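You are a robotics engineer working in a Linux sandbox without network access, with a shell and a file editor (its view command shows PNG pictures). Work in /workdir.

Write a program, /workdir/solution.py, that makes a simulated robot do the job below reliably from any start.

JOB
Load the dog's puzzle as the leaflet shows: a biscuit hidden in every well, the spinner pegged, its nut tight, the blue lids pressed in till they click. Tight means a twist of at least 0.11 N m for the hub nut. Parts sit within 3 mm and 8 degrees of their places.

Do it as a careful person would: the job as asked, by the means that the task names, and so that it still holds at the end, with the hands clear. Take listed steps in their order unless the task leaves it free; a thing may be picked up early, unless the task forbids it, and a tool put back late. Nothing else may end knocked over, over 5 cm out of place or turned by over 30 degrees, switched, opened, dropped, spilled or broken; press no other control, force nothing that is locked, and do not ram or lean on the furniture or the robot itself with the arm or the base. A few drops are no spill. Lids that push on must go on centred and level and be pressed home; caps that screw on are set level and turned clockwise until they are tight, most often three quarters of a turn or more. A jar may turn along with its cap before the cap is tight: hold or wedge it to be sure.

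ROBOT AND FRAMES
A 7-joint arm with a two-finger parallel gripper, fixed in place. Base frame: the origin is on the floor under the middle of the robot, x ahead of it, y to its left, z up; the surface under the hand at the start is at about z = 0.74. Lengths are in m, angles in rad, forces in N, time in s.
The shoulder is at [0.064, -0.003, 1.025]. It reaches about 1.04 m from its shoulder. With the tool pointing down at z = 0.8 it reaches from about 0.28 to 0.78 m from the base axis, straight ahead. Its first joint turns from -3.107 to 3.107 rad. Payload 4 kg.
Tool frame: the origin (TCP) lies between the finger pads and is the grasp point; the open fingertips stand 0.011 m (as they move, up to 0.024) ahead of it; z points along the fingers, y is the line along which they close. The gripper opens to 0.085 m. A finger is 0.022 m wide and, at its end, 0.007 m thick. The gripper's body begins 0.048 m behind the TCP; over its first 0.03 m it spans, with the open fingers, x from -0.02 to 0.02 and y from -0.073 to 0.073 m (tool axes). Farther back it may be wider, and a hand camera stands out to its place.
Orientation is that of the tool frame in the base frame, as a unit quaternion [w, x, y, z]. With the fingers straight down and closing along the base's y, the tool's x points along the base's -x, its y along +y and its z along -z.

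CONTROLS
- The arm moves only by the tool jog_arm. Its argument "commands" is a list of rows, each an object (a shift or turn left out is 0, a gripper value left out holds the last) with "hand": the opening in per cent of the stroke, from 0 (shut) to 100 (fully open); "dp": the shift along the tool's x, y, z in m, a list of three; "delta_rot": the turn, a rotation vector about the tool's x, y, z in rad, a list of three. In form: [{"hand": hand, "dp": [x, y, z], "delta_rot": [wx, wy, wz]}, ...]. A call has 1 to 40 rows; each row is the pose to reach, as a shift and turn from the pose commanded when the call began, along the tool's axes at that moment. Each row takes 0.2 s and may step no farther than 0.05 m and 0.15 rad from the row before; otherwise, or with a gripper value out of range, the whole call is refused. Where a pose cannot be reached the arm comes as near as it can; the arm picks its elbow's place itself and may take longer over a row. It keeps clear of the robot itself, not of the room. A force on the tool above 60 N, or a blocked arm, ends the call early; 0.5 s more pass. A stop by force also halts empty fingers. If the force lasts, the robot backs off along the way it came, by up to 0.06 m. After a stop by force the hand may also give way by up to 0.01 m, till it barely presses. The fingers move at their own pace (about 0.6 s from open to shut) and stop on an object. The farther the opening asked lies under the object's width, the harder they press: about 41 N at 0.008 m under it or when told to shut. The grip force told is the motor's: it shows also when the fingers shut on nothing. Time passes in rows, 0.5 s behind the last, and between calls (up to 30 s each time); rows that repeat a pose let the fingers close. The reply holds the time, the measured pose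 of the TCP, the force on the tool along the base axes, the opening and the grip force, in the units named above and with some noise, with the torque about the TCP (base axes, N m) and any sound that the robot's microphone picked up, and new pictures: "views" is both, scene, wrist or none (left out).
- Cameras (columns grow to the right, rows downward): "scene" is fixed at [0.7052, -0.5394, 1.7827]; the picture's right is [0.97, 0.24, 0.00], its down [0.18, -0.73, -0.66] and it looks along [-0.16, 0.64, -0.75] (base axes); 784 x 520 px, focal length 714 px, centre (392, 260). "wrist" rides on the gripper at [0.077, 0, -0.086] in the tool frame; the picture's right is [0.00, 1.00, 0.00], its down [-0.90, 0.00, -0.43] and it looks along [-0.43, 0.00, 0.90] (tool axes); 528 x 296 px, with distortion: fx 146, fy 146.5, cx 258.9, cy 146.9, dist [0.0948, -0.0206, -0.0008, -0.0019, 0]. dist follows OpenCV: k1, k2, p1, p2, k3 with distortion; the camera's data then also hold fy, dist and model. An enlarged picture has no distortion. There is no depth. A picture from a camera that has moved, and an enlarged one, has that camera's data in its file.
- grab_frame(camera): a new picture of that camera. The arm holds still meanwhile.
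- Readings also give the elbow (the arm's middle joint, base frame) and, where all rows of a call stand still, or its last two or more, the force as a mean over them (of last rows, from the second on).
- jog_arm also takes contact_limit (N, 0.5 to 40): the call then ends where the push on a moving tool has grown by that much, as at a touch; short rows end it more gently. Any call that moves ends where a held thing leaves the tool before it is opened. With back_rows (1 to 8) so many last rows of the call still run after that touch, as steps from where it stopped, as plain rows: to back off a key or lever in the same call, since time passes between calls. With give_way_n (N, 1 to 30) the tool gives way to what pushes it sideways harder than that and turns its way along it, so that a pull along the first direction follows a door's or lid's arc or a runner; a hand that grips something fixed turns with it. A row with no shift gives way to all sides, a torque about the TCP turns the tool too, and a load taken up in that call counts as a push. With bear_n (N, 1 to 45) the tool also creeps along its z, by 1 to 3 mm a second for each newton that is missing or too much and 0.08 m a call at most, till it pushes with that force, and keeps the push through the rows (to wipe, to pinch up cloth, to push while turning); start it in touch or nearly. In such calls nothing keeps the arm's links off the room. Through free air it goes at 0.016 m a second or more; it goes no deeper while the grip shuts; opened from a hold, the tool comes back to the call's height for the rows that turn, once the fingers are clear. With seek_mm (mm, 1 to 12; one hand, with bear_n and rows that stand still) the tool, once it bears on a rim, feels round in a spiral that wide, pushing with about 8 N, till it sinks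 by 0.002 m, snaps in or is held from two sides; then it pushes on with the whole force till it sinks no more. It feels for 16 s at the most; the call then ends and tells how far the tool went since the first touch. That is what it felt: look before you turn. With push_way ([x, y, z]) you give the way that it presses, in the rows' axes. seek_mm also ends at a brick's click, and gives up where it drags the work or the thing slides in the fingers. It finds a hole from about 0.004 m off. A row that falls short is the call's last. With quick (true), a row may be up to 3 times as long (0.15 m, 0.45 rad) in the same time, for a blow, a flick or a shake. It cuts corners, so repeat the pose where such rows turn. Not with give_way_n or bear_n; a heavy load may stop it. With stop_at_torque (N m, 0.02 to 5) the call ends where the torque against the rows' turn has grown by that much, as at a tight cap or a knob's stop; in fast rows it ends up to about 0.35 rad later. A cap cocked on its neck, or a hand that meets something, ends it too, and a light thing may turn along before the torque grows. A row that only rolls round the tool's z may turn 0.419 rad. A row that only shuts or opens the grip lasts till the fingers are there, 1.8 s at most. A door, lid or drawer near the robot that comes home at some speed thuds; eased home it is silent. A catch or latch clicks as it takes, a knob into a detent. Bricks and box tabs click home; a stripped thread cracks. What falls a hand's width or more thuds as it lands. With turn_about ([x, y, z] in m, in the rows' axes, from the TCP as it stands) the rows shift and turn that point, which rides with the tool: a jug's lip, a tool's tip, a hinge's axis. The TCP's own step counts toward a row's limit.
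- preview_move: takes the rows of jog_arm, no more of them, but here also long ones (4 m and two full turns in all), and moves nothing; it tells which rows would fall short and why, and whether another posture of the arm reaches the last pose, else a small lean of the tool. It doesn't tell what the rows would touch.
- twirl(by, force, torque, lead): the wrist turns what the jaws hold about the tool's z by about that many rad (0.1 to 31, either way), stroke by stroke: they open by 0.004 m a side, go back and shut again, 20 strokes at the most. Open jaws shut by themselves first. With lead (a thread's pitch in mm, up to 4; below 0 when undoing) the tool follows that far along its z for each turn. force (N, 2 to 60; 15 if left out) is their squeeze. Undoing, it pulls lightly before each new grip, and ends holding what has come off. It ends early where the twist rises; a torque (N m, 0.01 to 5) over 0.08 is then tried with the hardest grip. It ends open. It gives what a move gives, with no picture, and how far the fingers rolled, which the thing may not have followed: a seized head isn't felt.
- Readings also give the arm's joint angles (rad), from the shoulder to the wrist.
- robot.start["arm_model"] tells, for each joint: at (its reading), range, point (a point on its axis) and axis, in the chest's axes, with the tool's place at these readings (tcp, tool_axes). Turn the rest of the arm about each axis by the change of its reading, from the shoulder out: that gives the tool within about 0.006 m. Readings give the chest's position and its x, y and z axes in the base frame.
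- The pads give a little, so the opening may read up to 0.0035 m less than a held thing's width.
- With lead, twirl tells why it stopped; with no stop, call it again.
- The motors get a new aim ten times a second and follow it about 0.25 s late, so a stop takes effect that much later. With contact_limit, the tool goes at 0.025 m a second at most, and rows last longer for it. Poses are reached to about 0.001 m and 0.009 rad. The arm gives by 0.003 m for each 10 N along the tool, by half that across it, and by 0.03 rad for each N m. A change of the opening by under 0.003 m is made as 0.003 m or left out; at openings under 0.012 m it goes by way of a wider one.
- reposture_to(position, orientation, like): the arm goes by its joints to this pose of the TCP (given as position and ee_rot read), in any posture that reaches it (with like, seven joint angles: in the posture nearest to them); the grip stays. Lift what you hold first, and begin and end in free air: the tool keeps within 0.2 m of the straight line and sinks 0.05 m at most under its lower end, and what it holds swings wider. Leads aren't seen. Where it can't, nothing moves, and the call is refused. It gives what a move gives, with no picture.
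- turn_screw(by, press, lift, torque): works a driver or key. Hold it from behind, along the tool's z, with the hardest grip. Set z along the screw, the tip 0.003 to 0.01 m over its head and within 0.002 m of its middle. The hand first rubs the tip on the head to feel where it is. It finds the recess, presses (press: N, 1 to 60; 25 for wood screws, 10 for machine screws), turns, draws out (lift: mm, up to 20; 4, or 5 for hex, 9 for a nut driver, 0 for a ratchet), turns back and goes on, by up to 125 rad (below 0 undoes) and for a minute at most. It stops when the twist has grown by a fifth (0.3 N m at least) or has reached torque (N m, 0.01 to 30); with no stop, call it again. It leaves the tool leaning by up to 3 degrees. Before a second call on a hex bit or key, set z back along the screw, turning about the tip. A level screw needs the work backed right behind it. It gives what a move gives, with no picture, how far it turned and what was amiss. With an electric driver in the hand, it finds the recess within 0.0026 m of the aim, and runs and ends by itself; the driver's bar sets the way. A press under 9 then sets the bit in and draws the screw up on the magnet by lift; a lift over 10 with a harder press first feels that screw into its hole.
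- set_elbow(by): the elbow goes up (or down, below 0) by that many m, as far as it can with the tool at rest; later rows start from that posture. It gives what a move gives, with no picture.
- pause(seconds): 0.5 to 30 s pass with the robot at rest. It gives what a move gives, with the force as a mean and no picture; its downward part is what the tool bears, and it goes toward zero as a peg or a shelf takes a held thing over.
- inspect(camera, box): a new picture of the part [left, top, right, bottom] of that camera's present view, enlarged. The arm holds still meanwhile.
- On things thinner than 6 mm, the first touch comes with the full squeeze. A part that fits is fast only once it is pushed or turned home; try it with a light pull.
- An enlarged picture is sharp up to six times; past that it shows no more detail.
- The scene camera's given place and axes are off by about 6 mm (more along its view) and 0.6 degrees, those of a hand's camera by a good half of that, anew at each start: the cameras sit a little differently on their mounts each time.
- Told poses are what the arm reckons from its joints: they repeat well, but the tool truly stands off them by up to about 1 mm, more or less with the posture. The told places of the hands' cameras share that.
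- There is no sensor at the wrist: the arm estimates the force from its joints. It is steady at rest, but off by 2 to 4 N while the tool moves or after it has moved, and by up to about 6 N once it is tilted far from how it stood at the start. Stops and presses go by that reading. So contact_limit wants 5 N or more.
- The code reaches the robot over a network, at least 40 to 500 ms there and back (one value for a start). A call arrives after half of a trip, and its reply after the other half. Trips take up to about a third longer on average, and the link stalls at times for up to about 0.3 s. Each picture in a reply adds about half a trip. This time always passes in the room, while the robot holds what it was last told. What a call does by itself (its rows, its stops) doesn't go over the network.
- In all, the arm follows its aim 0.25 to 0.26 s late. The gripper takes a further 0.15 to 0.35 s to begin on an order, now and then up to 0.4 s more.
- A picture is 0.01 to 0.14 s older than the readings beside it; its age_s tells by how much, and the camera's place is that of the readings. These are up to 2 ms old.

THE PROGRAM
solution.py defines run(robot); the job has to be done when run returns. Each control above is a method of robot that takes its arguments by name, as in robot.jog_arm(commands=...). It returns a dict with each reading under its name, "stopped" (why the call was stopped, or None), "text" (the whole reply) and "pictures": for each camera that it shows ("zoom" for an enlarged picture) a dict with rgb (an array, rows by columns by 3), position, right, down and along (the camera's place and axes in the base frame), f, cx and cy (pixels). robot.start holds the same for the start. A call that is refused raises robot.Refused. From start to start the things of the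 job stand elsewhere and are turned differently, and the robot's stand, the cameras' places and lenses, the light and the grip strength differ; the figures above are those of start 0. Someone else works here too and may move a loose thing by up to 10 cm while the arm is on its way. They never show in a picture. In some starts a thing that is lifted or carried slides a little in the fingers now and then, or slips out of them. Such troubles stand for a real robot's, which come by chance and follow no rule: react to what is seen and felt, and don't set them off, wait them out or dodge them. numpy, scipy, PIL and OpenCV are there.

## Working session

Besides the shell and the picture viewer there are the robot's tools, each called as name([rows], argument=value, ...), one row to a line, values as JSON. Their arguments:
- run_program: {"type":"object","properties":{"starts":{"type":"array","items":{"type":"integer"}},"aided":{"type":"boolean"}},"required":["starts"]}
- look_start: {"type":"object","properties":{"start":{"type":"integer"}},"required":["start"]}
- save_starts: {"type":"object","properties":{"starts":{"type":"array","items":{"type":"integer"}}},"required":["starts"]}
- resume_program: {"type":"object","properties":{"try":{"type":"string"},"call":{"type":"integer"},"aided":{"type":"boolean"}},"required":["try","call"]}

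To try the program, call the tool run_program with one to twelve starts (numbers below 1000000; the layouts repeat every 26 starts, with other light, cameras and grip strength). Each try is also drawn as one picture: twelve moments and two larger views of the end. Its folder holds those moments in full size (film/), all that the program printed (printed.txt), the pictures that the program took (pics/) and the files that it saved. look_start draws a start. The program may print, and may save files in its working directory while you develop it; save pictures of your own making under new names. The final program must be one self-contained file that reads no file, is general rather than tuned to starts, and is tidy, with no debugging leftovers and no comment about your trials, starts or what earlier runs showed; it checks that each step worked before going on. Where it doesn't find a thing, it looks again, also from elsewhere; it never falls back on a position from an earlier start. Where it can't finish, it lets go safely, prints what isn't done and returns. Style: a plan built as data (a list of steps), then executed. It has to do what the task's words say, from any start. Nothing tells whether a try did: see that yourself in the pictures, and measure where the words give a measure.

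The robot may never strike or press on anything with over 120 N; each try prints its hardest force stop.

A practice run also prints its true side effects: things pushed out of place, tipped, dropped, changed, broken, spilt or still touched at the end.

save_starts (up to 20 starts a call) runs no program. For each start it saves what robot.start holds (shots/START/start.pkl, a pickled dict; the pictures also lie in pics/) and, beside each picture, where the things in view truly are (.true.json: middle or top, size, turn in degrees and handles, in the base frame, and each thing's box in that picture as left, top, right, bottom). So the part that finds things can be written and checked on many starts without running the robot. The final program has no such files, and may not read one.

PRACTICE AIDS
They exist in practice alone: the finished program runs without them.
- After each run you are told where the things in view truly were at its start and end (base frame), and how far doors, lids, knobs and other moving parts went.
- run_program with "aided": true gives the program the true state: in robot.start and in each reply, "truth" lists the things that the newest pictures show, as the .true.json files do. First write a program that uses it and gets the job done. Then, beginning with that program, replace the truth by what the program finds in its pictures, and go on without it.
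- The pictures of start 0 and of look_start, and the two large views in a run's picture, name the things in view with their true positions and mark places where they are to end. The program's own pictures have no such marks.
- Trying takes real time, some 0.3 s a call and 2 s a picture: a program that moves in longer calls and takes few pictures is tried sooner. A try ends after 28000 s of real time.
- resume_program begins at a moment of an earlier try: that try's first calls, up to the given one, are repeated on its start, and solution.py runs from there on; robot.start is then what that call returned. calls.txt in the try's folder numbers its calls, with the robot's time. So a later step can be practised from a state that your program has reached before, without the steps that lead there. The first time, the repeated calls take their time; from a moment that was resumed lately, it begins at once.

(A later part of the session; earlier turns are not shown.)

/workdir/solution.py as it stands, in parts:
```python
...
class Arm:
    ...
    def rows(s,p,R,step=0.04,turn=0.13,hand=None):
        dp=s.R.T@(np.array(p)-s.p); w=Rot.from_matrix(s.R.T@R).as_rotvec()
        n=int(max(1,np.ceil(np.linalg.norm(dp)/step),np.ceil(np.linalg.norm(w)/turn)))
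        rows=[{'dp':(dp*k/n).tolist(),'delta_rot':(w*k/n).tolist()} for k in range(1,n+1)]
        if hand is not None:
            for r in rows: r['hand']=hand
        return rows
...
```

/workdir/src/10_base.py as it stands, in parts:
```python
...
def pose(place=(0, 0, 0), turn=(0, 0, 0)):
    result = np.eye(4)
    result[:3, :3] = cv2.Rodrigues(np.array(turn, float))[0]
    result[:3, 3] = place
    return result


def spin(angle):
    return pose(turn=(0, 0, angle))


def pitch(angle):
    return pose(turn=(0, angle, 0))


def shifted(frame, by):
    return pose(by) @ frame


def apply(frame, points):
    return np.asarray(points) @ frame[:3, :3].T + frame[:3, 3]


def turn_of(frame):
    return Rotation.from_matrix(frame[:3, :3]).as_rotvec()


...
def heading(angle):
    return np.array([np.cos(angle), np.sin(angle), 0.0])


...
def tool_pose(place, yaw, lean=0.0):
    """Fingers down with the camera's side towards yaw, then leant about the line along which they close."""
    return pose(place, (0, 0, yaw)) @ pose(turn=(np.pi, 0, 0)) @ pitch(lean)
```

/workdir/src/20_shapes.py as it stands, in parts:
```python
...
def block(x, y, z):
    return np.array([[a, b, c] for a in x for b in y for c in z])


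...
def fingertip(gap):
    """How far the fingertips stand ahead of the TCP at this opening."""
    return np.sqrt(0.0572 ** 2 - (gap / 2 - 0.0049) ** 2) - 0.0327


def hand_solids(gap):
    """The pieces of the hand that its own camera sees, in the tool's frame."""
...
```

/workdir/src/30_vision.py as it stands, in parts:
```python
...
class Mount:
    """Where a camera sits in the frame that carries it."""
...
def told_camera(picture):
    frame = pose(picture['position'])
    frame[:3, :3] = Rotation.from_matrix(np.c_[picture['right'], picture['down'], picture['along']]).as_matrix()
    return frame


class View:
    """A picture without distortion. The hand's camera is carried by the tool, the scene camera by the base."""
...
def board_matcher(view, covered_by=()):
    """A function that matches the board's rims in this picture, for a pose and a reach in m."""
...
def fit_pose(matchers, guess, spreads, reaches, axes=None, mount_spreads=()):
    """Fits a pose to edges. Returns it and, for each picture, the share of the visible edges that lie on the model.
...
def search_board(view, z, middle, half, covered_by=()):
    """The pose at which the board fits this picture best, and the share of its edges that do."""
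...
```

View /workdir/tmp/m.png

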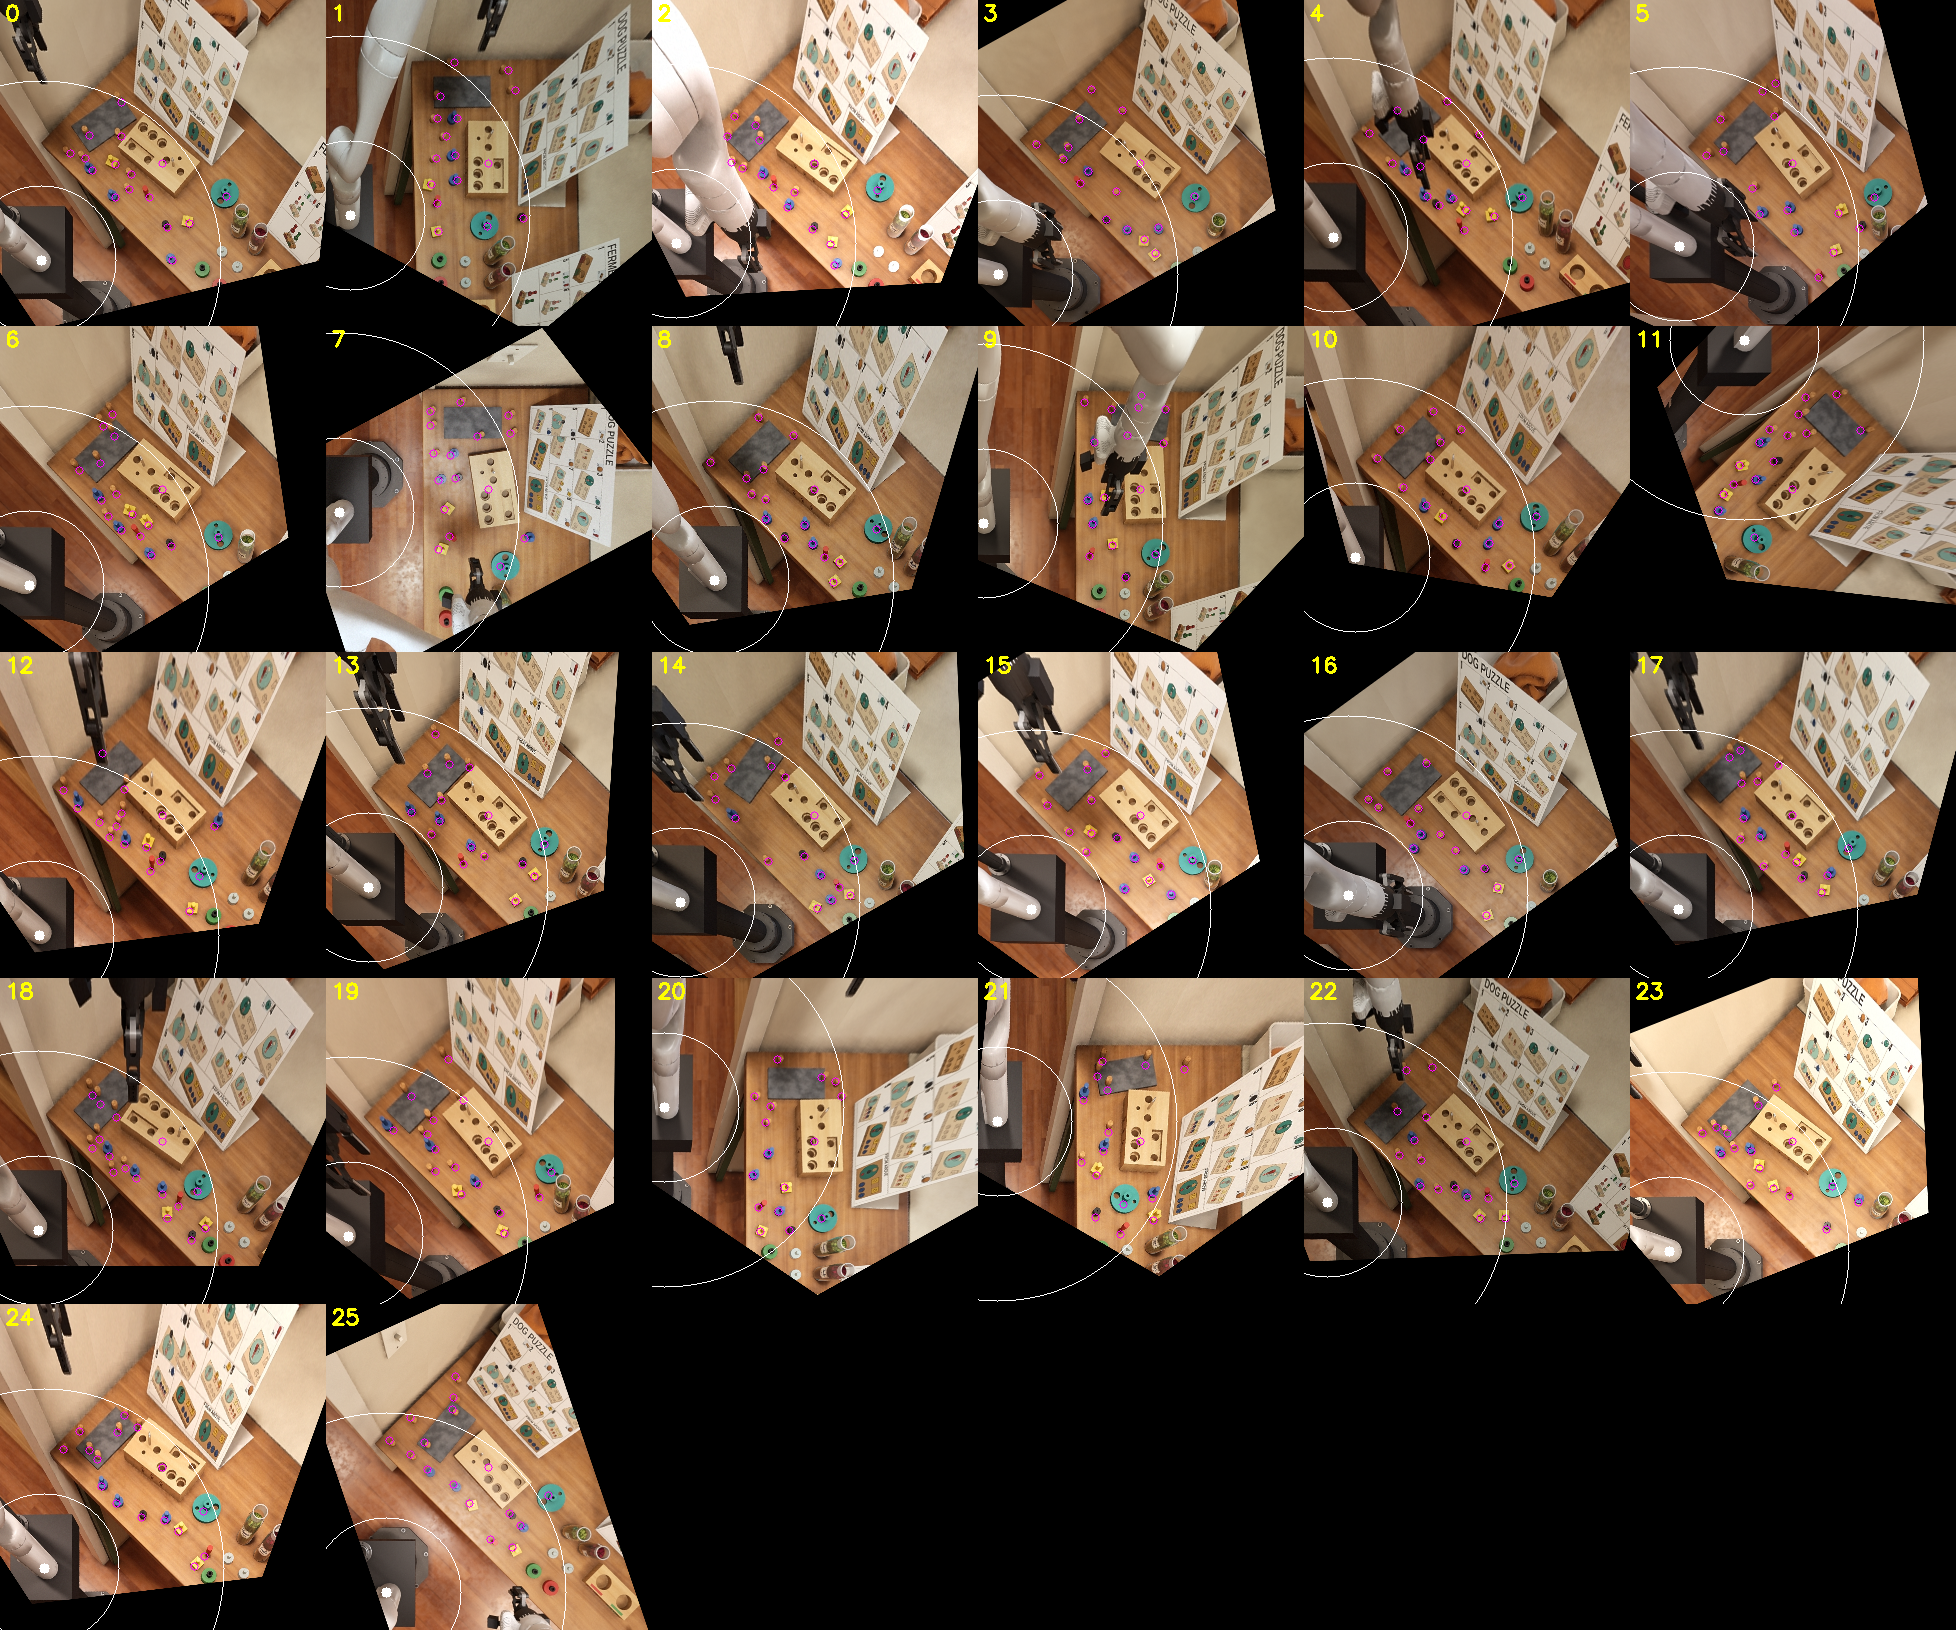

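```bash
cd /workdir/dev && cat > t_const.py <<'EOF'
import pickle,json,time
exec(''.join(open(f'/workdir/src/{n}.py').read() for n in ('10_base','20_shapes','30_vision')))
np.set_printoptions(precision=4,suppress=True,linewidth=220)
for i in range(26):
    s=pickle.load(open(f'/workdir/shots/{i}/start.pkl','rb')); p=s['pictures']['wrist']
    q=s['ee_rot']; T=pose(s['position']); T[:3,:3]=Rotation.from_quat([*q[1:],q[0]]).as_matrix()
    M=inv(T)@told_camera(p)
    print(i,s['chest position'],M[:3,3],M[:3,2],p['f'],p['cx'],p['cy'],np.array(s['joint angles']))
print({k:v for k,v in p.items() if k!='rgb'}); print(s['arm_model']); print(s.keys())
EOF
python t_const.py; cat /workdir/runs/007_start1/calls.txt | head -30; ls /workdir/runs/007_start1
```

```text
0 [-0.0001, -0.0002, 1.0247] [ 0.0758  0.0002 -0.0874] [-0.4307  0.001   0.9025] 146.0 258.9 146.9 [ 0.97   0.281 -0.084  1.443  0.024  1.417  2.084]
1 [0.0001, 0.0, 1.0249] [ 0.0765 -0.001  -0.0877] [-0.4299 -0.0002  0.9029] 146.0 258.9 146.9 [ 0.641  0.497 -0.105  1.213  0.052  1.431  2.405]
2 [0.0, -0.0001, 1.025] [ 0.0763  0.001  -0.088 ] [-0.431   0.0009  0.9024] 146.0 258.9 146.9 [ 0.148  0.374  0.801  1.492 -0.271  1.389 -2.475]
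3 [0.0001, 0.0002, 1.0247] [ 0.0759 -0.0006 -0.0876] [-0.4313  0.0002  0.9022] 146.0 258.9 146.9 [-0.668  0.428 -1.11   1.576  0.387  1.379  2.662]
4 [0.0, 0.0002, 1.0247] [ 0.076   0.0004 -0.0872] [-0.4291 -0.      0.9033] 146.0 258.9 146.9 [ 0.372  0.518  0.784  1.421 -0.367  1.353 -2.717]
5 [-0.0001, -0.0001, 1.0249] [ 0.0768  0.0013 -0.0876] [-0.4288 -0.0013  0.9034] 146.0 258.9 146.9 [ 0.213  0.517  0.764  1.424 -0.358  1.344 -2.576]
6 [0.0001, -0.0, 1.0247] [ 0.0757  0.0013 -0.0878] [-0.4292  0.0003  0.9032] 146.0 258.9 146.9 [ 1.518  0.194  0.012  1.796 -0.003  1.152  1.637]
7 [-0.0002, -0.0002, 1.0249] [ 0.0764 -0.0014 -0.088 ] [-0.4309  0.0002  0.9024] 146.0 258.9 146.9 [ 0.246  0.529  0.766  1.456 -0.37   1.306 -2.594]
8 [0.0001, -0.0002, 1.0248] [ 0.0761  0.001  -0.0874] [-0.4322 -0.0009  0.9018] 146.0 258.9 146.9 [ 0.899  0.213 -0.091  1.649  0.021  1.279  2.147]
9 [-0.0001, -0.0001, 1.0249] [ 0.0784  0.0002 -0.088 ] [-0.4288 -0.0001  0.9034] 146.0 258.9 146.9 [-0.059  0.23   0.407  1.545 -0.093  1.384 -2.669]
10 [0.0001, 0.0, 1.0249] [ 0.0754 -0.0007 -0.0879] [-0.4294  0.0017  0.9031] 146.0 258.9 146.9 [ 1.152  0.3   -0.031  1.454  0.01   1.386  1.958]
11 [0.0001, 0.0001, 1.0246] [ 0.0768 -0.0012 -0.0872] [-0.4297 -0.0006  0.903 ] 146.0 258.9 146.9 [-0.234  0.243  0.452  1.751 -0.113  1.175 -2.424]
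12 [-0.0001, -0.0001, 1.0248] [ 0.076  -0.0003 -0.0872] [-0.4286 -0.      0.9035] 146.0 258.9 146.9 [ 0.073  0.269 -0.553  1.449  0.14   1.466  2.519]
13 [-0.0002, -0.0001, 1.0247] [ 0.0784 -0.0002 -0.0879] [-0.4309  0.0005  0.9024] 146.0 258.9 146.9 [-0.672  0.37  -1.363  1.539  0.363  1.525  2.449]
14 [0.0, 0.0001, 1.0248] [ 0.0753 -0.0008 -0.0868] [-0.4308  0.0007  0.9025] 146.0 258.9 146.9 [-0.005  0.274 -0.56   1.503  0.147  1.407  2.58 ]
15 [-0.0, -0.0001, 1.0249] [ 0.0753  0.     -0.0877] [-0.4312 -0.0013  0.9022] 146.0 258.9 146.9 [ 0.436  0.258 -0.309  1.459  0.079  1.436  2.395]
16 [0.0001, 0.0002, 1.0247] [ 0.0764  0.0008 -0.0873] [-0.4299  0.0011  0.9029] 146.0 258.9 146.9 [ 0.258  0.267  0.672  1.639 -0.171  1.295 -2.7  ]
17 [-0.0001, -0.0001, 1.0249] [ 0.0779  0.0012 -0.0879] [-0.4303  0.0011  0.9027] 146.0 258.9 146.9 [ 0.972  0.33  -0.04   1.644  0.014  1.168  2.126]
18 [0.0002, -0.0, 1.0249] [ 0.0756  0.0007 -0.0875] [-0.4303  0.0007  0.9027] 146.0 258.9 146.9 [-0.466  0.382 -1.087  1.424  0.337  1.536  2.538]
19 [0.0001, -0.0, 1.0251] [ 0.0762 -0.0013 -0.088 ] [-0.4297  0.0014  0.903 ] 146.0 258.9 146.9 [ 2.155 -0.789  1.396  1.614  0.778  1.662  2.402]
20 [0.0, 0.0001, 1.0248] [ 0.0767  0.001  -0.0872] [-0.4299  0.0014  0.9029] 146.0 258.9 146.9 [-0.592  0.616 -1.169  1.414  0.564  1.475  2.581]
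21 [0.0001, 0.0001, 1.0249] [ 0.0777  0.0012 -0.0879] [-0.4298 -0.0007  0.9029] 146.0 258.9 146.9 [-0.679  0.433 -1.154  1.48   0.396  1.484  2.665]
22 [0.0001, -0.0001, 1.0247] [ 0.0763 -0.0008 -0.0874] [-0.4316 -0.0007  0.9021] 146.0 258.9 146.9 [ 0.265  0.337 -0.4    1.381  0.129  1.45   2.482]
23 [0.0001, 0.0001, 1.0248] [ 0.0763  0.0018 -0.0873] [-0.4292 -0.0007  0.9032] 146.0 258.9 146.9 [1.37  0.367 0.    1.573 0.    1.203 1.77 ]
24 [-0.0001, 0.0001, 1.0248] [ 0.0783 -0.0002 -0.0875] [-0.4292  0.0003  0.9032] 146.0 258.9 146.9 [ 0.946  0.265 -0.017  1.578  0.007  1.297  2.175]
25 [-0.0001, 0.0, 1.0247] [ 0.0759 -0.0007 -0.0874] [-0.429  -0.0004  0.9033] 146.0 258.9 146.9 [-0.613  0.417 -1.117  1.538  0.377  1.422  2.615]
{'position': array([0.3801, 0.059 , 1.1459]), 'right': array([-0.001 ,  1.    , -0.0009]), 'down': array([0.9033, 0.0013, 0.429 ]), 'along': array([ 0.429 , -0.0004, -0.9033]), 'f': 146.0, 'cx': 258.9, 'cy': 146.9, 'fy': 146.5, 'dist': array([ 0.0948, -0.0206, -0.0008, -0.0019,  0.    ]), 'model': 'radial', 'age_s': 0.052}
{'at': [-0.61226, 0.41713, -1.11771, 1.53781, 0.37717, 1.42332, 2.61468], 'range': [[-3.05433, 3.05433], [-2.19911, 2.19911], [-3.05433, 3.05433], [0.03491, 2.53073], [-3.05433, 3.05433], [-2.04204, 2.04204], [-3.05433, 3.05433]], 'point': [[0.06, 0.0, -0.1284], [0.0569, -0.0044, 0.0], [0.123, -0.0586, 0.1923], [0.19, -0.1023, 0.387], [0.3655, 0.0068, 0.3587], [0.456, 0.0597, 0.3431], [0.4559, 0.0598, 0.1756]], 'axis': [[0.0, 0.0, 1.0], [0.5747, 0.8184, 0.0], [-0.3315, 0.2328, -0.9143], [-0.4211, 0.8307, 0.3642], [-0.8547, -0.4978, 0.1471], [-0.5033, 0.8641, -0.0001], [0.0001, 0.0002, 1.0]], 'slides': [False, False, False, False, False, False, False], 'tcp': [0.4558, 0.0598, 0.0336], 'tool_axes': [[-1.0, -0.0006, 0.0001], [-0.0006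, 1.0, -0.0002], [-0.0001, -0.0002, -1.0]]}
dict_keys(['stopped', 'text', 'time_s', 'position', 'ee_rot', 'force', 'torque', 'finger_gap', 'gripper_force', 'joint angles', 'elbow', 'chest position', 'chest axes', 'pictures', 'arm_model'])
1 1.8 s jog_arm
2 5.0 s reposture_to
3 5.2 s grab_frame
4 6.8 s jog_arm
5 7.1 s grab_frame
6 9.9 s jog_arm
7 10.2 s grab_frame
8 13.0 s jog_arm
9 13.3 s grab_frame
10 16.1 s jog_arm
11 16.4 s grab_frame
12 19.2 s jog_arm
13 19.5 s grab_frame
14 20.6 s jog_arm
15 20.8 s inspect
16 22.3 s jog_arm
17 22.5 s inspect
18 24.0 s jog_arm
19 24.2 s inspect
20 26.1 s jog_arm
21 28.6 s jog_arm
22 28.8 s inspect
23 29.1 s inspect
24 29.5 s inspect
25 32.2 s jog_arm
26 32.4 s inspect
27 32.7 s inspect
28 33.1 s inspect
29 35.9 s jog_arm
30 36.2 s inspect
cal.pkl
calls.txt
film
film.png
log.pkl
pics
printed.txt
solution.py
```

```bash
cd /workdir && cat > src/40_arm.py <<'EOF'
# ------------------------------------------------------------------------------------------------------------ arm

SHOULDER = np.array([0.06, 0.0, 1.025])
UPPER_ARM, FOREARM, HAND_LENGTH = 0.4208, 0.3143, 0.3095
STROKE = 0.085
JOINT_LOWS = np.array([-3.0, -2.1, -3.0, 0.3, -3.0, 0.2, -2.85])
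JOINT_HIGHS = np.array([3.0, 2.1, 3.0, 2.45, 3.0, 1.98, 2.85])
CAMERA_MOUNT = pose((0.0768, 0, -0.0863)) @ pitch(-0.4448) @ spin(np.pi / 2)


def azimuth(place):
    return np.arctan2(place[1] - SHOULDER[1], place[0] - SHOULDER[0])


def radius_of(place):
    return norm(place[:2] - SHOULDER[:2])


def posture(tool):
    """The joint angles for this pose of the tool, with the elbow up; None if it is out of reach."""
    wrist = tool[:3, 3] - HAND_LENGTH * tool[:3, 2] - SHOULDER
    bend = (wrist @ wrist - UPPER_ARM ** 2 - FOREARM ** 2) / (2 * UPPER_ARM * FOREARM)
    if abs(bend) >= 1:
        return None
    base, elbow = np.arctan2(wrist[1], wrist[0]), np.arccos(bend)
    lift = np.arctan2(norm(wrist[:2]), wrist[2]) - np.arctan2(FOREARM * np.sin(elbow), UPPER_ARM + FOREARM * bend)
    hand = (spin(base) @ pitch(lift + elbow)).T @ tool
    joints = np.array([base, lift, 0, elbow, -np.arctan2(hand[1, 2], hand[0, 2]), np.arccos(np.clip(hand[2, 2], -1, 1)),
                       np.arctan2(hand[2, 1], hand[2, 0])])
    return joints if (joints > JOINT_LOWS).all() and (joints < JOINT_HIGHS).all() else None


def tool_at(joints):
    frame = pose(SHOULDER, (0, 0, joints[0]))
    for (bend, twist), length in zip(joints[1:].reshape(3, 2), (UPPER_ARM, FOREARM, HAND_LENGTH)):
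        frame = frame @ pitch(bend) @ pose(length * UP, -twist * UP)
    return frame @ spin(np.pi)


def line(start, end, step, turn_step=0.12):
    """Poses on the straight way from start to end, without the start."""
    way = inv(start) @ end
    turn = turn_of(way)
    count = int(np.ceil(max(norm(way[:3, 3]) / step, norm(turn) / turn_step, 1)))
    return [start @ pose(way[:3, 3] * share, turn * share) for share in np.arange(1, count + 1) / count]


class Arm:
    """The robot's controls in terms of poses. It keeps the pose last commanded (aim) and the one read (tool)."""

    def __init__(self, robot):
        self.robot = robot
        self.lens = robot.start['pictures']['wrist']
        self.mount = Mount(CAMERA_MOUNT)
        self.note(robot.start)
        self.aim = self.tool

    def note(self, reply):
        w, x, y, z = reply['ee_rot']
        self.tool = pose(reply['position'], Rotation.from_quat([x, y, z, w]).as_rotvec())
        self.joints = np.array(reply['joint angles'])
        self.gap = reply['finger_gap']
        self.force = np.array(reply['force'])
        self.stopped = reply['stopped']
        self.text = reply['text']

    def jog(self, poses, gap=None, **options):
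        """Runs through these poses; returns whether it got to the end."""
        for first in range(0, len(poses), 40):
            steps = [inv(self.aim) @ p for p in poses[first:first + 40]]
            rows = [{'dp': step[:3, 3].tolist(), 'delta_rot': turn_of(step).tolist()} for step in steps]
            if gap is not None:
                rows = [{**row, 'hand': float(np.clip(100 * gap / STROKE, 0, 100))} for row in rows]
            self.note(self.robot.jog_arm(commands=rows, **options))
            self.aim = self.tool if self.stopped else self.aim @ steps[-1]
            if self.stopped:
                return False
        return True

    def move(self, target, step=0.02, gap=None, **options):
        return self.jog(line(self.aim, target, step) + [target] * 2, gap, **options)

    def open_to(self, gap):
        self.jog([self.aim] * 3, gap)

    def swing(self, target, like=None):
        """Goes to a pose by the joints."""
        x, y, z, w = Rotation.from_matrix(target[:3, :3]).as_quat()
        like = posture(target) if like is None else like
        self.note(self.robot.reposture_to(position=target[:3, 3].tolist(), orientation=[w, x, y, z], like=like.tolist()))
        self.aim = self.tool if self.stopped else target
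        return not self.stopped

    def rest(self, seconds=0.5):
        self.note(self.robot.pause(seconds=seconds))

    def look(self, points=None, most_zoom=5.0):
        """An enlarged picture of the hand's camera that takes in these points, or all that it sees."""
        size = np.array(self.lens['rgb'].shape[1::-1], float)
        middle, zoom = size / 2, 1.0
        if points is not None:
            seen = apply(inv(self.tool @ self.mount.frame), points)
            rays = np.c_[np.clip(seen[:, :2] / np.maximum(seen[:, 2:], 0.01), -1.6, 1.6), np.ones(len(seen))]
            lens = np.array([[self.lens['f'], 0, self.lens['cx']], [0, self.lens['fy'], self.lens['cy']], [0, 0, 1]])
            pixels = cv2.projectPoints(rays, np.zeros(3), np.zeros(3), lens, np.asarray(self.lens['dist']))[0][:, 0]
            low, high = pixels.min(axis=0).clip(0, size), pixels.max(axis=0).clip(0, size)
            middle, zoom = (low + high) / 2, np.clip((size / (high - low + 1)).min(), 1, most_zoom)
        half = size / zoom / 2
        middle = middle.clip(half, size - half)
        box = np.r_[middle - half, middle + half].round().astype(int).tolist()
        picture = self.robot.inspect(camera='wrist', box=box)['pictures']['zoom']
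        carrier = told_camera(picture) @ inv(CAMERA_MOUNT)
        carrier[:3, 3] = self.tool[:3, 3]
        return View(picture, self.mount, carrier, [apply(carrier, solid) for solid in hand_solids(self.gap)])


EOF
cat > dev/build.py <<'EOF'
import sys,glob
def build(parts,extra=()):
    s=''.join(open(p).read() for p in parts)
    for e in extra: s=s.rstrip('\n')+'\n\n\n'+open(e).read()
    open('/workdir/solution.py','w').write(s.rstrip('\n')+'\n')
if __name__=='__main__':
    build(sorted(glob.glob('/workdir/src/*.py')),sys.argv[1:])
EOF
cat > dev/x_survey.py <<'EOF'
import pickle,time
np.set_printoptions(precision=4,suppress=True,linewidth=200)
def pack(v,tag,arm):
    return dict(tag=tag,jpg=cv2.imencode('.png',v.rgb)[1],f=v.focal,c=v.centre,carrier=v.carrier,gap=arm.gap)
def run(robot):
    log=[]
    arm=Arm(robot)
    p=robot.start['pictures']['scene']
    board,share=search_board(View(p,Mount(told_camera(p))),0.773,(0.3,0),0.85)
    middle=board[:3,3]; az=azimuth(middle); out=heading(az)
    along=board[:3,0]*np.sign(np.cross(out,board[:3,0])[2])
    spot=SHOULDER+out*min(radius_of(middle)-0.12,0.5); spot[2]=1.07
    home=shifted(arm.aim,spot-arm.aim[:3,3])
    raised=shifted(arm.aim,UP*max(0,1.07-arm.aim[2,3]))
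    print(arm.jog(line(arm.aim,raised,0.03)+line(raised,home,0.04)+[home]),arm.joints,arm.tool[:3,3]-spot)
    roll=np.clip(arm.joints[6],-2.5,2.5)
    home=tool_pose(spot,az+roll); goal=posture(home); q0=arm.joints
    n=int(np.ceil(abs(goal-q0)[:6].max()/0.6))
    for k in range(1,n+1):
        arm.swing(home,q0+(goal-q0)*k/n); print('swing',arm.joints,goal,arm.stopped)
    for side in (0,1,-1):
        place=spot+along*side*0.13
        t=tool_pose(place,azimuth(place),0.45)
        arm.swing(t); arm.rest()
        print(side,arm.joints-posture(t),(arm.tool-t)[:3,3]*1000,(tool_at(arm.joints)-arm.tool)[:3,3]*1000,turn_of(inv(tool_at(arm.joints))@arm.tool))
        log.append(pack(arm.look(),'wide',arm))
        cam=arm.tool@CAMERA_MOUNT
        for u in (-1,1):
            for v in (-1,1):
                rays=np.array([[-0.04*u,-0.03*v-0.15,1],[1.08*u,0.6*v-0.15,1]])
                log.append(pack(arm.look(apply(cam,rays)),'tile',arm))
    corners=apply(board,block((-0.155,0.155),(-0.09,0.09),[0]))
    base=SHOULDER+out*min(radius_of(middle)-0.07,0.62)
    for roll,h,lean in ((-2.6,0.16,0),(-1.4,0.11,0),(0,0.13,0),(0,0.12,0.35),(1.4,0.11,0),(2.6,0.16,0)):
        t=tool_pose([base[0],base[1],0.773+h],az+roll,lean)
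        arm.swing(t); arm.rest()
        log.append(pack(arm.look(corners),'cal',arm))
    views=[View(dict(rgb=cv2.imdecode(l['jpg'],1),f=l['f'],cx=l['c'][0],cy=l['c'][1]),arm.mount,l['carrier'],[apply(l['carrier'],s) for s in hand_solids(l['gap'])]) for l in log if l['tag']=='cal']
    board,share=search_board(views[2],0.773,middle,0.25)
    board,shares=fit_pose([board_matcher(v) for v in views],board,(0.02,0.02,0.003,0.003,0.003,0.1),np.array([10,7,5,3,2,1,1])*MM,mount_spreads=(0.005,)*3+(0.01,)*3)
    print('board',board[:3,3],turn_of(board),shares,(inv(CAMERA_MOUNT)@arm.mount.frame)[:3,3])
    place=apply(board,np.array([*BARE_SPOT,0])*MM)
    if radius_of(place)>0.68: place=apply(board,np.array([-15,-10,0])*MM)
    t=tool_pose(place+UP*0.08,az+2.0)
    arm.swing(t); arm.open_to(0)
    arm.move(shifted(t,-UP*0.045))
    zs=[]
    for k in range(2):
        arm.jog(line(arm.aim,shifted(t,-UP*0.065),0.001),contact_limit=6); print(arm.stopped,arm.tool[:3,3],arm.force); arm.rest()
        print('touch',arm.tool[2,3]-fingertip(0),arm.force,arm.gap); zs.append(arm.tool[2,3]-fingertip(0))
        arm.move(shifted(t,-UP*0.045))
    arm.move(t)
    pickle.dump(dict(log=log,board=board,mount=arm.mount.frame,touch=zs),open('log.pkl','wb'))
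    print('\n'*300+' '*2500)
EOF
python dev/build.py dev/x_survey.py && python - <<'EOF'
exec(open('/workdir/solution.py').read())
print(CAMERA_MOUNT)
t=tool_pose((0.4,0.3,0.9),1.5,0.3); q=posture(t); print(q,tool_at(q)-t)
EOF
```

```text
[[ 0.     -0.9027 -0.4303  0.0768]
 [ 1.      0.      0.      0.    ]
 [ 0.     -0.4303  0.9027 -0.0863]
 [ 0.      0.      0.      1.    ]]
[ 0.5593  0.404   0.      1.9256 -0.3946  0.6702  1.2343] [[-0.  0. -0. -0.]
 [ 0.  0. -0. -0.]
 [-0. -0.  0.  0.]
 [ 0.  0.  0.  0.]]
```

run_program(starts=[0,19], aided=true)

```text
start 0: the program ran to its end; ended at 76 s after 51 calls; force stops 0; side effects: none; picture: runs/009_start0/film.png
truly, at the start (base frame, m): dog puzzle board middle [0.543, 0.39, 0.774], turned 140.0 degrees; dog biscuit middle [0.174, 0.429, 0.747], turned 36.0 degrees; dog biscuit middle [0.412, 0.284, 0.747], turned 138.0 degrees; dog biscuit middle [0.378, 0.496, 0.751], turned -134.0 degrees; dog biscuit middle [0.234, 0.412, 0.747], turned 149.0 degrees; dog biscuit middle [0.251, 0.503, 0.753], turned 18.0 degrees; dog biscuit middle [0.379, 0.635, 0.753], turned 10.0 degrees; dog biscuit middle [0.42, 0.345, 0.747], turned -129.0 degrees; spinner lid middle [0.797, 0.258, 0.752], turned 150.0 degrees; lock peg middle [0.49, 0.253, 0.761], turned -168.0 degrees; square slider middle [0.354, 0.384, 0.755], turned -117.0 degrees; square slider middle [0.649, 0.148, 0.755], turned 168.0 degrees; hub nut middle [0.563, 0.134, 0.748], turned -145.0 degrees; pop lid middle [0.354, 0.252, 0.755], turned -84.0 degrees; pop lid middle [0.264, 0.36, 0.755], turned 42.0 degrees; pop lid middle [0.582, 0.002, 0.755], turned -130.0 degrees
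truly, at the end (base frame, m): dog puzzle board middle [0.595, 0.367, 0.774], turned 140.0 degrees; dog biscuit middle [0.174, 0.429, 0.747], turned 36.0 degrees; dog biscuit middle [0.412, 0.284, 0.747], turned 138.0 degrees; dog biscuit middle [0.378, 0.496, 0.751], turned -134.0 degrees; dog biscuit middle [0.234, 0.412, 0.747], turned 149.0 degrees; dog biscuit middle [0.251, 0.503, 0.753], turned 18.0 degrees; dog biscuit middle [0.379, 0.635, 0.753], turned 10.0 degrees; dog biscuit middle [0.42, 0.345, 0.747], turned -129.0 degrees; spinner lid middle [0.797, 0.258, 0.752], turned 150.0 degrees; lock peg middle [0.49, 0.253, 0.761], turned -168.0 degrees; square slider middle [0.354, 0.384, 0.755], turned -117.0 degrees; square slider middle [0.649, 0.148, 0.755], turned 168.0 degrees; hub nut middle [0.563, 0.134, 0.748], turned -145.0 degrees; pop lid middle [0.354, 0.252, 0.755], turned -84.0 degrees; pop lid middle [0.264, 0.36, 0.755], turned 42.0 degrees; pop lid middle [0.582, 0.002, 0.755], turned -130.0 degrees

start 19: the program ran to its end; ended at 97 s after 55 calls; force stops 0; side effects: none; picture: runs/009_start19/film.png
truly, at the start (base frame, m): dog puzzle board middle [0.621, 0.38, 0.774], turned -49.0 degrees; dog biscuit middle [0.407, 0.26, 0.747], turned -51.0 degrees; dog biscuit middle [0.488, 0.275, 0.747], turned 63.0 degrees; dog biscuit middle [0.52, 0.543, 0.747], turned 91.0 degrees; dog biscuit middle [0.46, 0.708, 0.747], turned -76.0 degrees; dog biscuit middle [0.314, 0.561, 0.753], turned 80.0 degrees; dog biscuit middle [0.376, 0.406, 0.747], turned -146.0 degrees; dog biscuit middle [0.402, 0.465, 0.751], turned 118.0 degrees; spinner lid middle [0.874, 0.256, 0.752], turned 50.0 degrees; lock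 peg middle [0.825, 0.157, 0.761], turned -47.0 degrees; square slider middle [0.513, 0.169, 0.755], turned 6.0 degrees; square slider middle [0.686, 0.013, 0.755], turned -113.0 degrees; hub nut middle [0.669, 0.093, 0.748], turned -47.0 degrees; pop lid middle [0.241, 0.425, 0.755], turned -44.0 degrees; pop lid middle [0.581, 0.207, 0.755], turned -48.0 degrees; pop lid middle [0.407, 0.346, 0.755], turned 125.0 degrees
truly, at the end (base frame, m): dog puzzle board middle [0.621, 0.38, 0.774], turned -49.0 degrees; dog biscuit middle [0.407, 0.26, 0.747], turned -51.0 degrees; dog biscuit middle [0.488, 0.275, 0.747], turned 63.0 degrees; dog biscuit middle [0.52, 0.543, 0.747], turned 91.0 degrees; dog biscuit middle [0.314, 0.561, 0.753], turned 80.0 degrees; dog biscuit middle [0.376, 0.406, 0.747], turned -146.0 degrees; dog biscuit middle [0.402, 0.465, 0.751], turned 118.0 degrees; spinner lid middle [0.874, 0.256, 0.752], turned 50.0 degrees; lock peg middle [0.825, 0.157, 0.761], turned -47.0 degrees; square slider middle [0.513, 0.169, 0.755], turned 6.0 degrees; square slider middle [0.686, 0.013, 0.755], turned -113.0 degrees; hub nut middle [0.669, 0.093, 0.748], turned -47.0 degrees; pop lid middle [0.241, 0.425, 0.755], turned -44.0 degrees; pop lid middle [0.581, 0.207, 0.755], turned -48.0 degrees; pop lid middle [0.407, 0.346, 0.755], turned 125.0 degrees; leaflet middle [0.716, 0.606, 0.873], turned -44.0 degrees
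```

```bash
cd /workdir && for s in 0 19; do grep -v '^\s*$' runs/009_start$s/printed.txt; done
```

```text
True [ 0.661  0.438 -0.031  1.216  0.012  1.487  2.447] [-0.0002  0.0003  0.0001]
swing [ 0.688  0.436  0.012  1.218 -0.005  1.485  2.454] [ 0.6826  0.4377  0.      1.2179 -0.      1.486   2.447 ] None
0 [ 0.0224 -0.0013  0.031   0.0012 -0.012   0.0005  0.019 ] [ 0.1107 -0.178  -0.1   ] [ 0.1423 -1.1608  0.1763] [-0.0024  0.0012  0.0012]
1 [-0.0946  0.0033 -0.105  -0.0039  0.024   0.002  -0.021 ] [ 0.2802 -0.0806  0.2631] [ 1.4092  0.1949 -0.1395] [-0.0007  0.0005  0.0001]
-1 [-0.0056  0.0004 -0.007  -0.0006  0.005   0.0027  0.    ] [-0.2588 -0.1754  0.2369] [ 0.0598 -0.5689 -0.5092] [ 0.0011  0.0025 -0.0005]
board [0.5442 0.3896 0.7751] [-0.0026 -0.0019  2.4396] [0.981  0.9916 0.9817 0.9907 0.9689 0.9809] [0.0017 0.0018 0.002 ]
stopped in row 17: the force on the tool changed by as much as was asked; the commanded pose now lies on the row's line, as far along as the tool got [0.5269 0.3461 0.7984] [ 0.3 -2.3 -0.1]
touch 0.7741102640820297 [ 0.3 -2.4 -0.1] 0.0
stopped in row 16: the force on the tool changed by as much as was asked; the commanded pose now lies on the row's line, as far along as the tool got [0.5265 0.3455 0.7984] [ 0.8 -0.7  2.1]
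touch 0.7741102640820297 [ 0.6 -0.6  2.1] 0.0
True [ 3.063 -0.831  1.616  1.229  0.852  1.766  1.934] [ 0.0002 -0.0069  0.0002]
swing [ 0.979  0.503  0.672  1.199 -0.304  1.539  2.176] [ 0.6034  0.4592  0.      1.1839 -0.      1.4985  1.934 ] None
swing [ 0.981  0.503  0.672  1.199 -0.304  1.539  2.176] [ 0.6034  0.4592  0.      1.1839 -0.      1.4985  1.934 ] None
swing [ 0.981  0.503  0.672  1.199 -0.304  1.539  2.176] [ 0.6034  0.4592  0.      1.1839 -0.      1.4985  1.934 ] None
swing [ 0.798  0.466  0.337  1.19  -0.148  1.511  2.053] [ 0.6034  0.4592  0.      1.1839 -0.      1.4985  1.934 ] None
swing [ 0.6    0.459 -0.002  1.183  0.002  1.499  1.936] [ 0.6034  0.4592  0.      1.1839 -0.      1.4985  1.934 ] None
0 [ 0.0356 -0.0028  0.045   0.0036 -0.016  -0.0035  0.019 ] [-0.4089  0.3821 -0.2   ] [ 0.2856 -1.0757  0.545 ] [-0.0003 -0.0005  0.0003]
1 [ 0.0026  0.0008  0.003  -0.0003  0.003  -0.0011 -0.002 ] [ 0.1112 -0.1566 -0.2454] [ 0.8033 -0.0406  0.1119] [-0.0012  0.0006  0.0012]
-1 [ 0.0148  0.0004  0.021  -0.0036 -0.009   0.0076  0.012 ] [-0.6289  0.0208  0.1454] [ 0.1406 -0.9553  0.2205] [-0.0019  0.0008 -0.0013]
board [0.6214 0.3801 0.7748] [ 0.0047  0.0015 -0.8636] [0.9609 0.9981 0.9687 0.9909 0.9194 0.939 ] [ 0.0019 -0.0008  0.0022]
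stopped in row 18: the force on the tool changed by as much as was asked; the commanded pose now lies on the row's line, as far along as the tool got [0.6039 0.3849 0.7982] [ 0.4 -1.3 -1.4]
touch 0.7740102640820297 [ 0.8 -0.9 -1.8] 0.0
stopped in row 17: the force on the tool changed by as much as was asked; the commanded pose now lies on the row's line, as far along as the tool got [0.6044 0.385  0.7983] [ 1.  -0.2 -0.8]
touch 0.7740102640820297 [ 1.  -0.2 -1. ] 0.0
```

View /workdir/runs/009_start0/film.png

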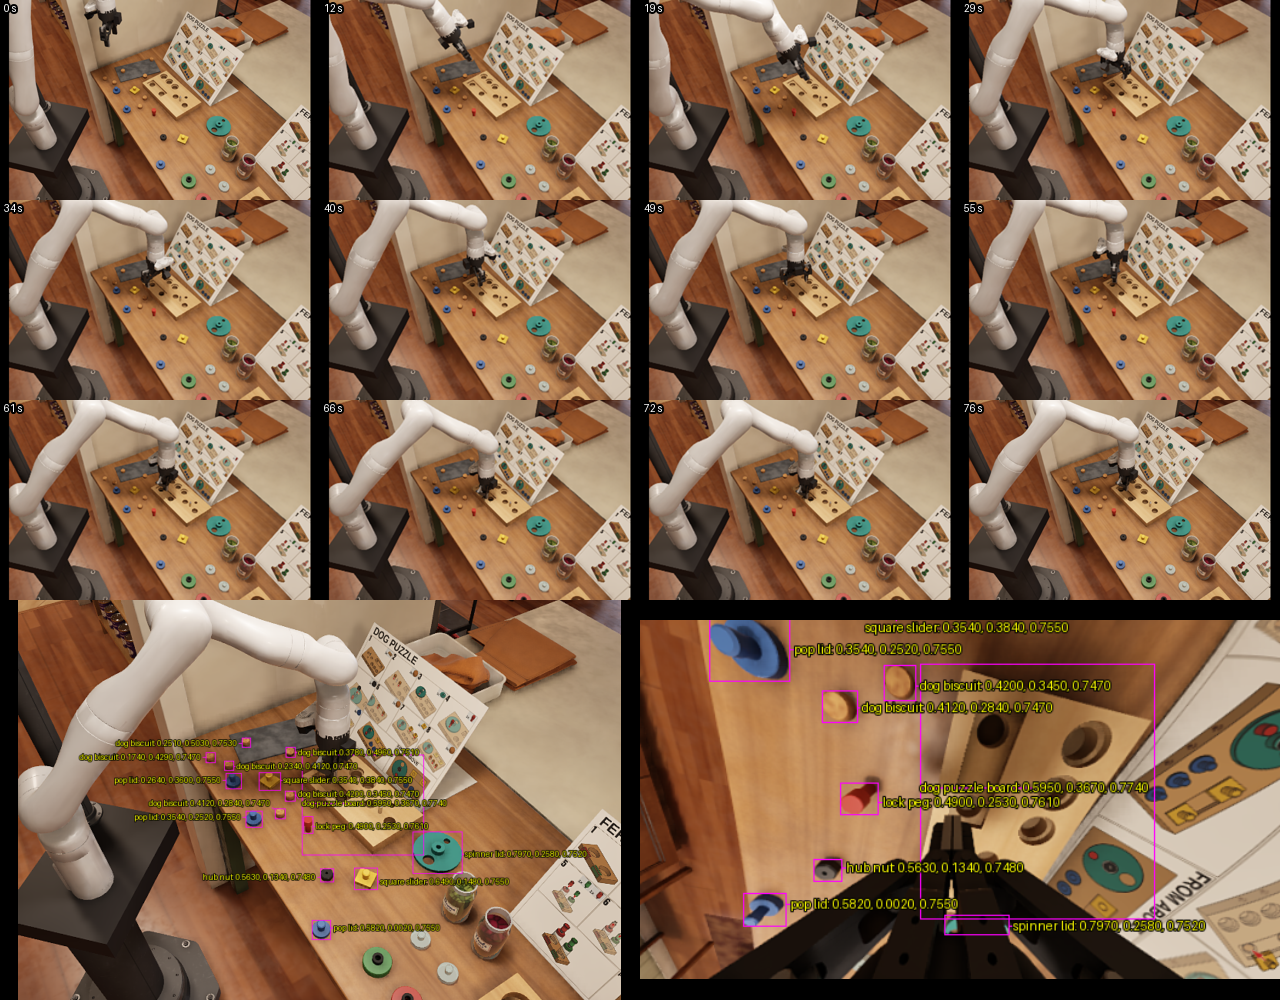

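View /workdir/runs/009_start19/film.png

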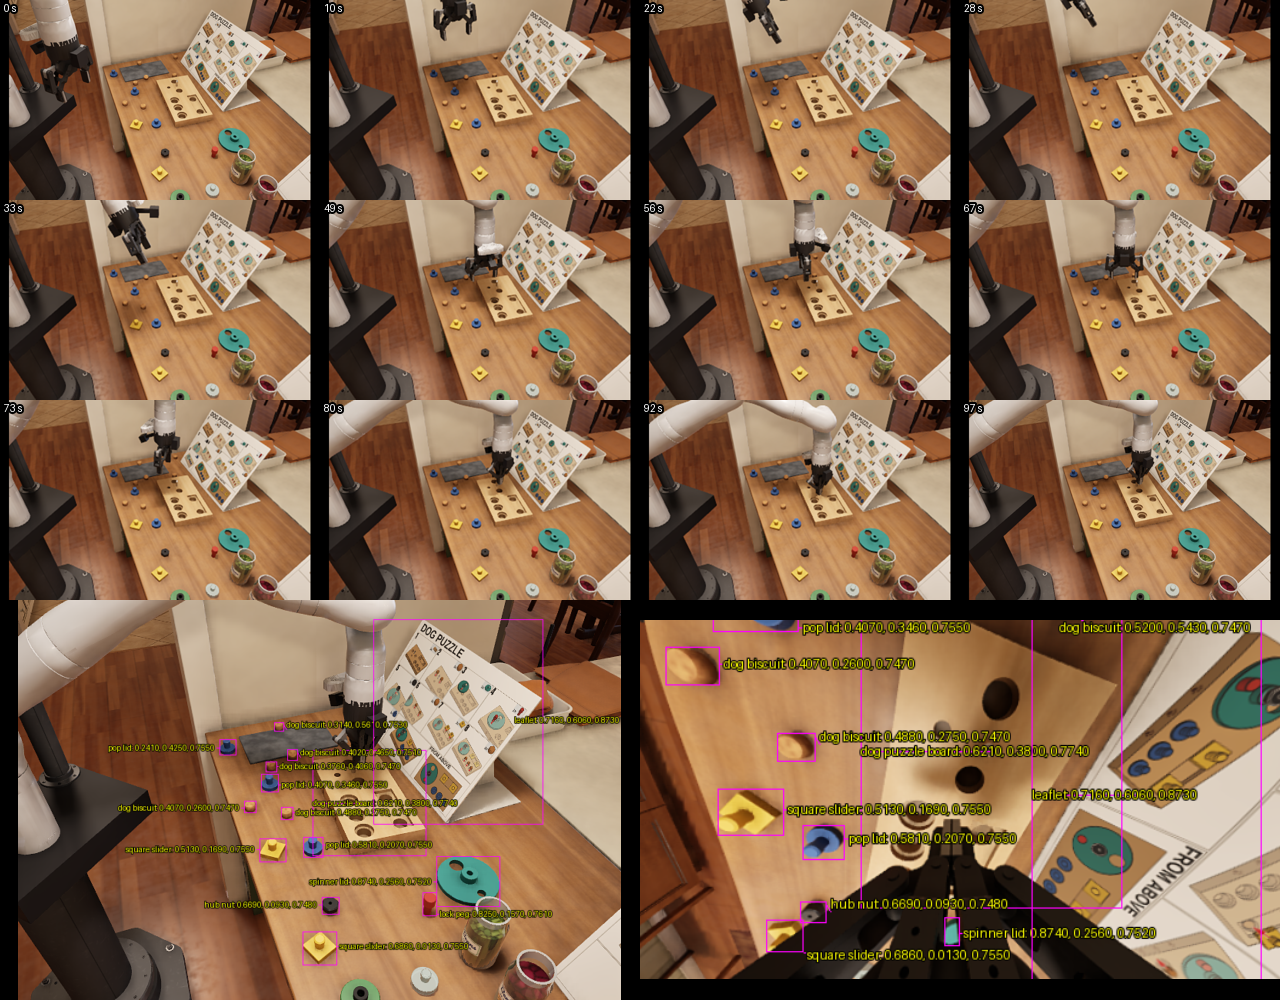

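```bash
cd /workdir && python - <<'EOF'
s=open('dev/x_survey.py').read()
a=s.index("    place=apply(board,np.array([*BARE_SPOT"); b=s.index("    pickle.dump")
s=s[:a]+"    zs=[]\n"+s[b:]
s=s.replace("""    n=int(np.ceil(abs(goal-q0)[:6].max()/0.6))
    for k in range(1,n+1):
        arm.swing(home,q0+(goal-q0)*k/n); print('swing',arm.joints,goal,arm.stopped)""","""    arm.swing(home); print('swing',arm.joints,goal,arm.stopped)""")
open('dev/x_survey.py','w').write(s)
EOF
python dev/build.py dev/x_survey.py
```

```text
(no output)
```

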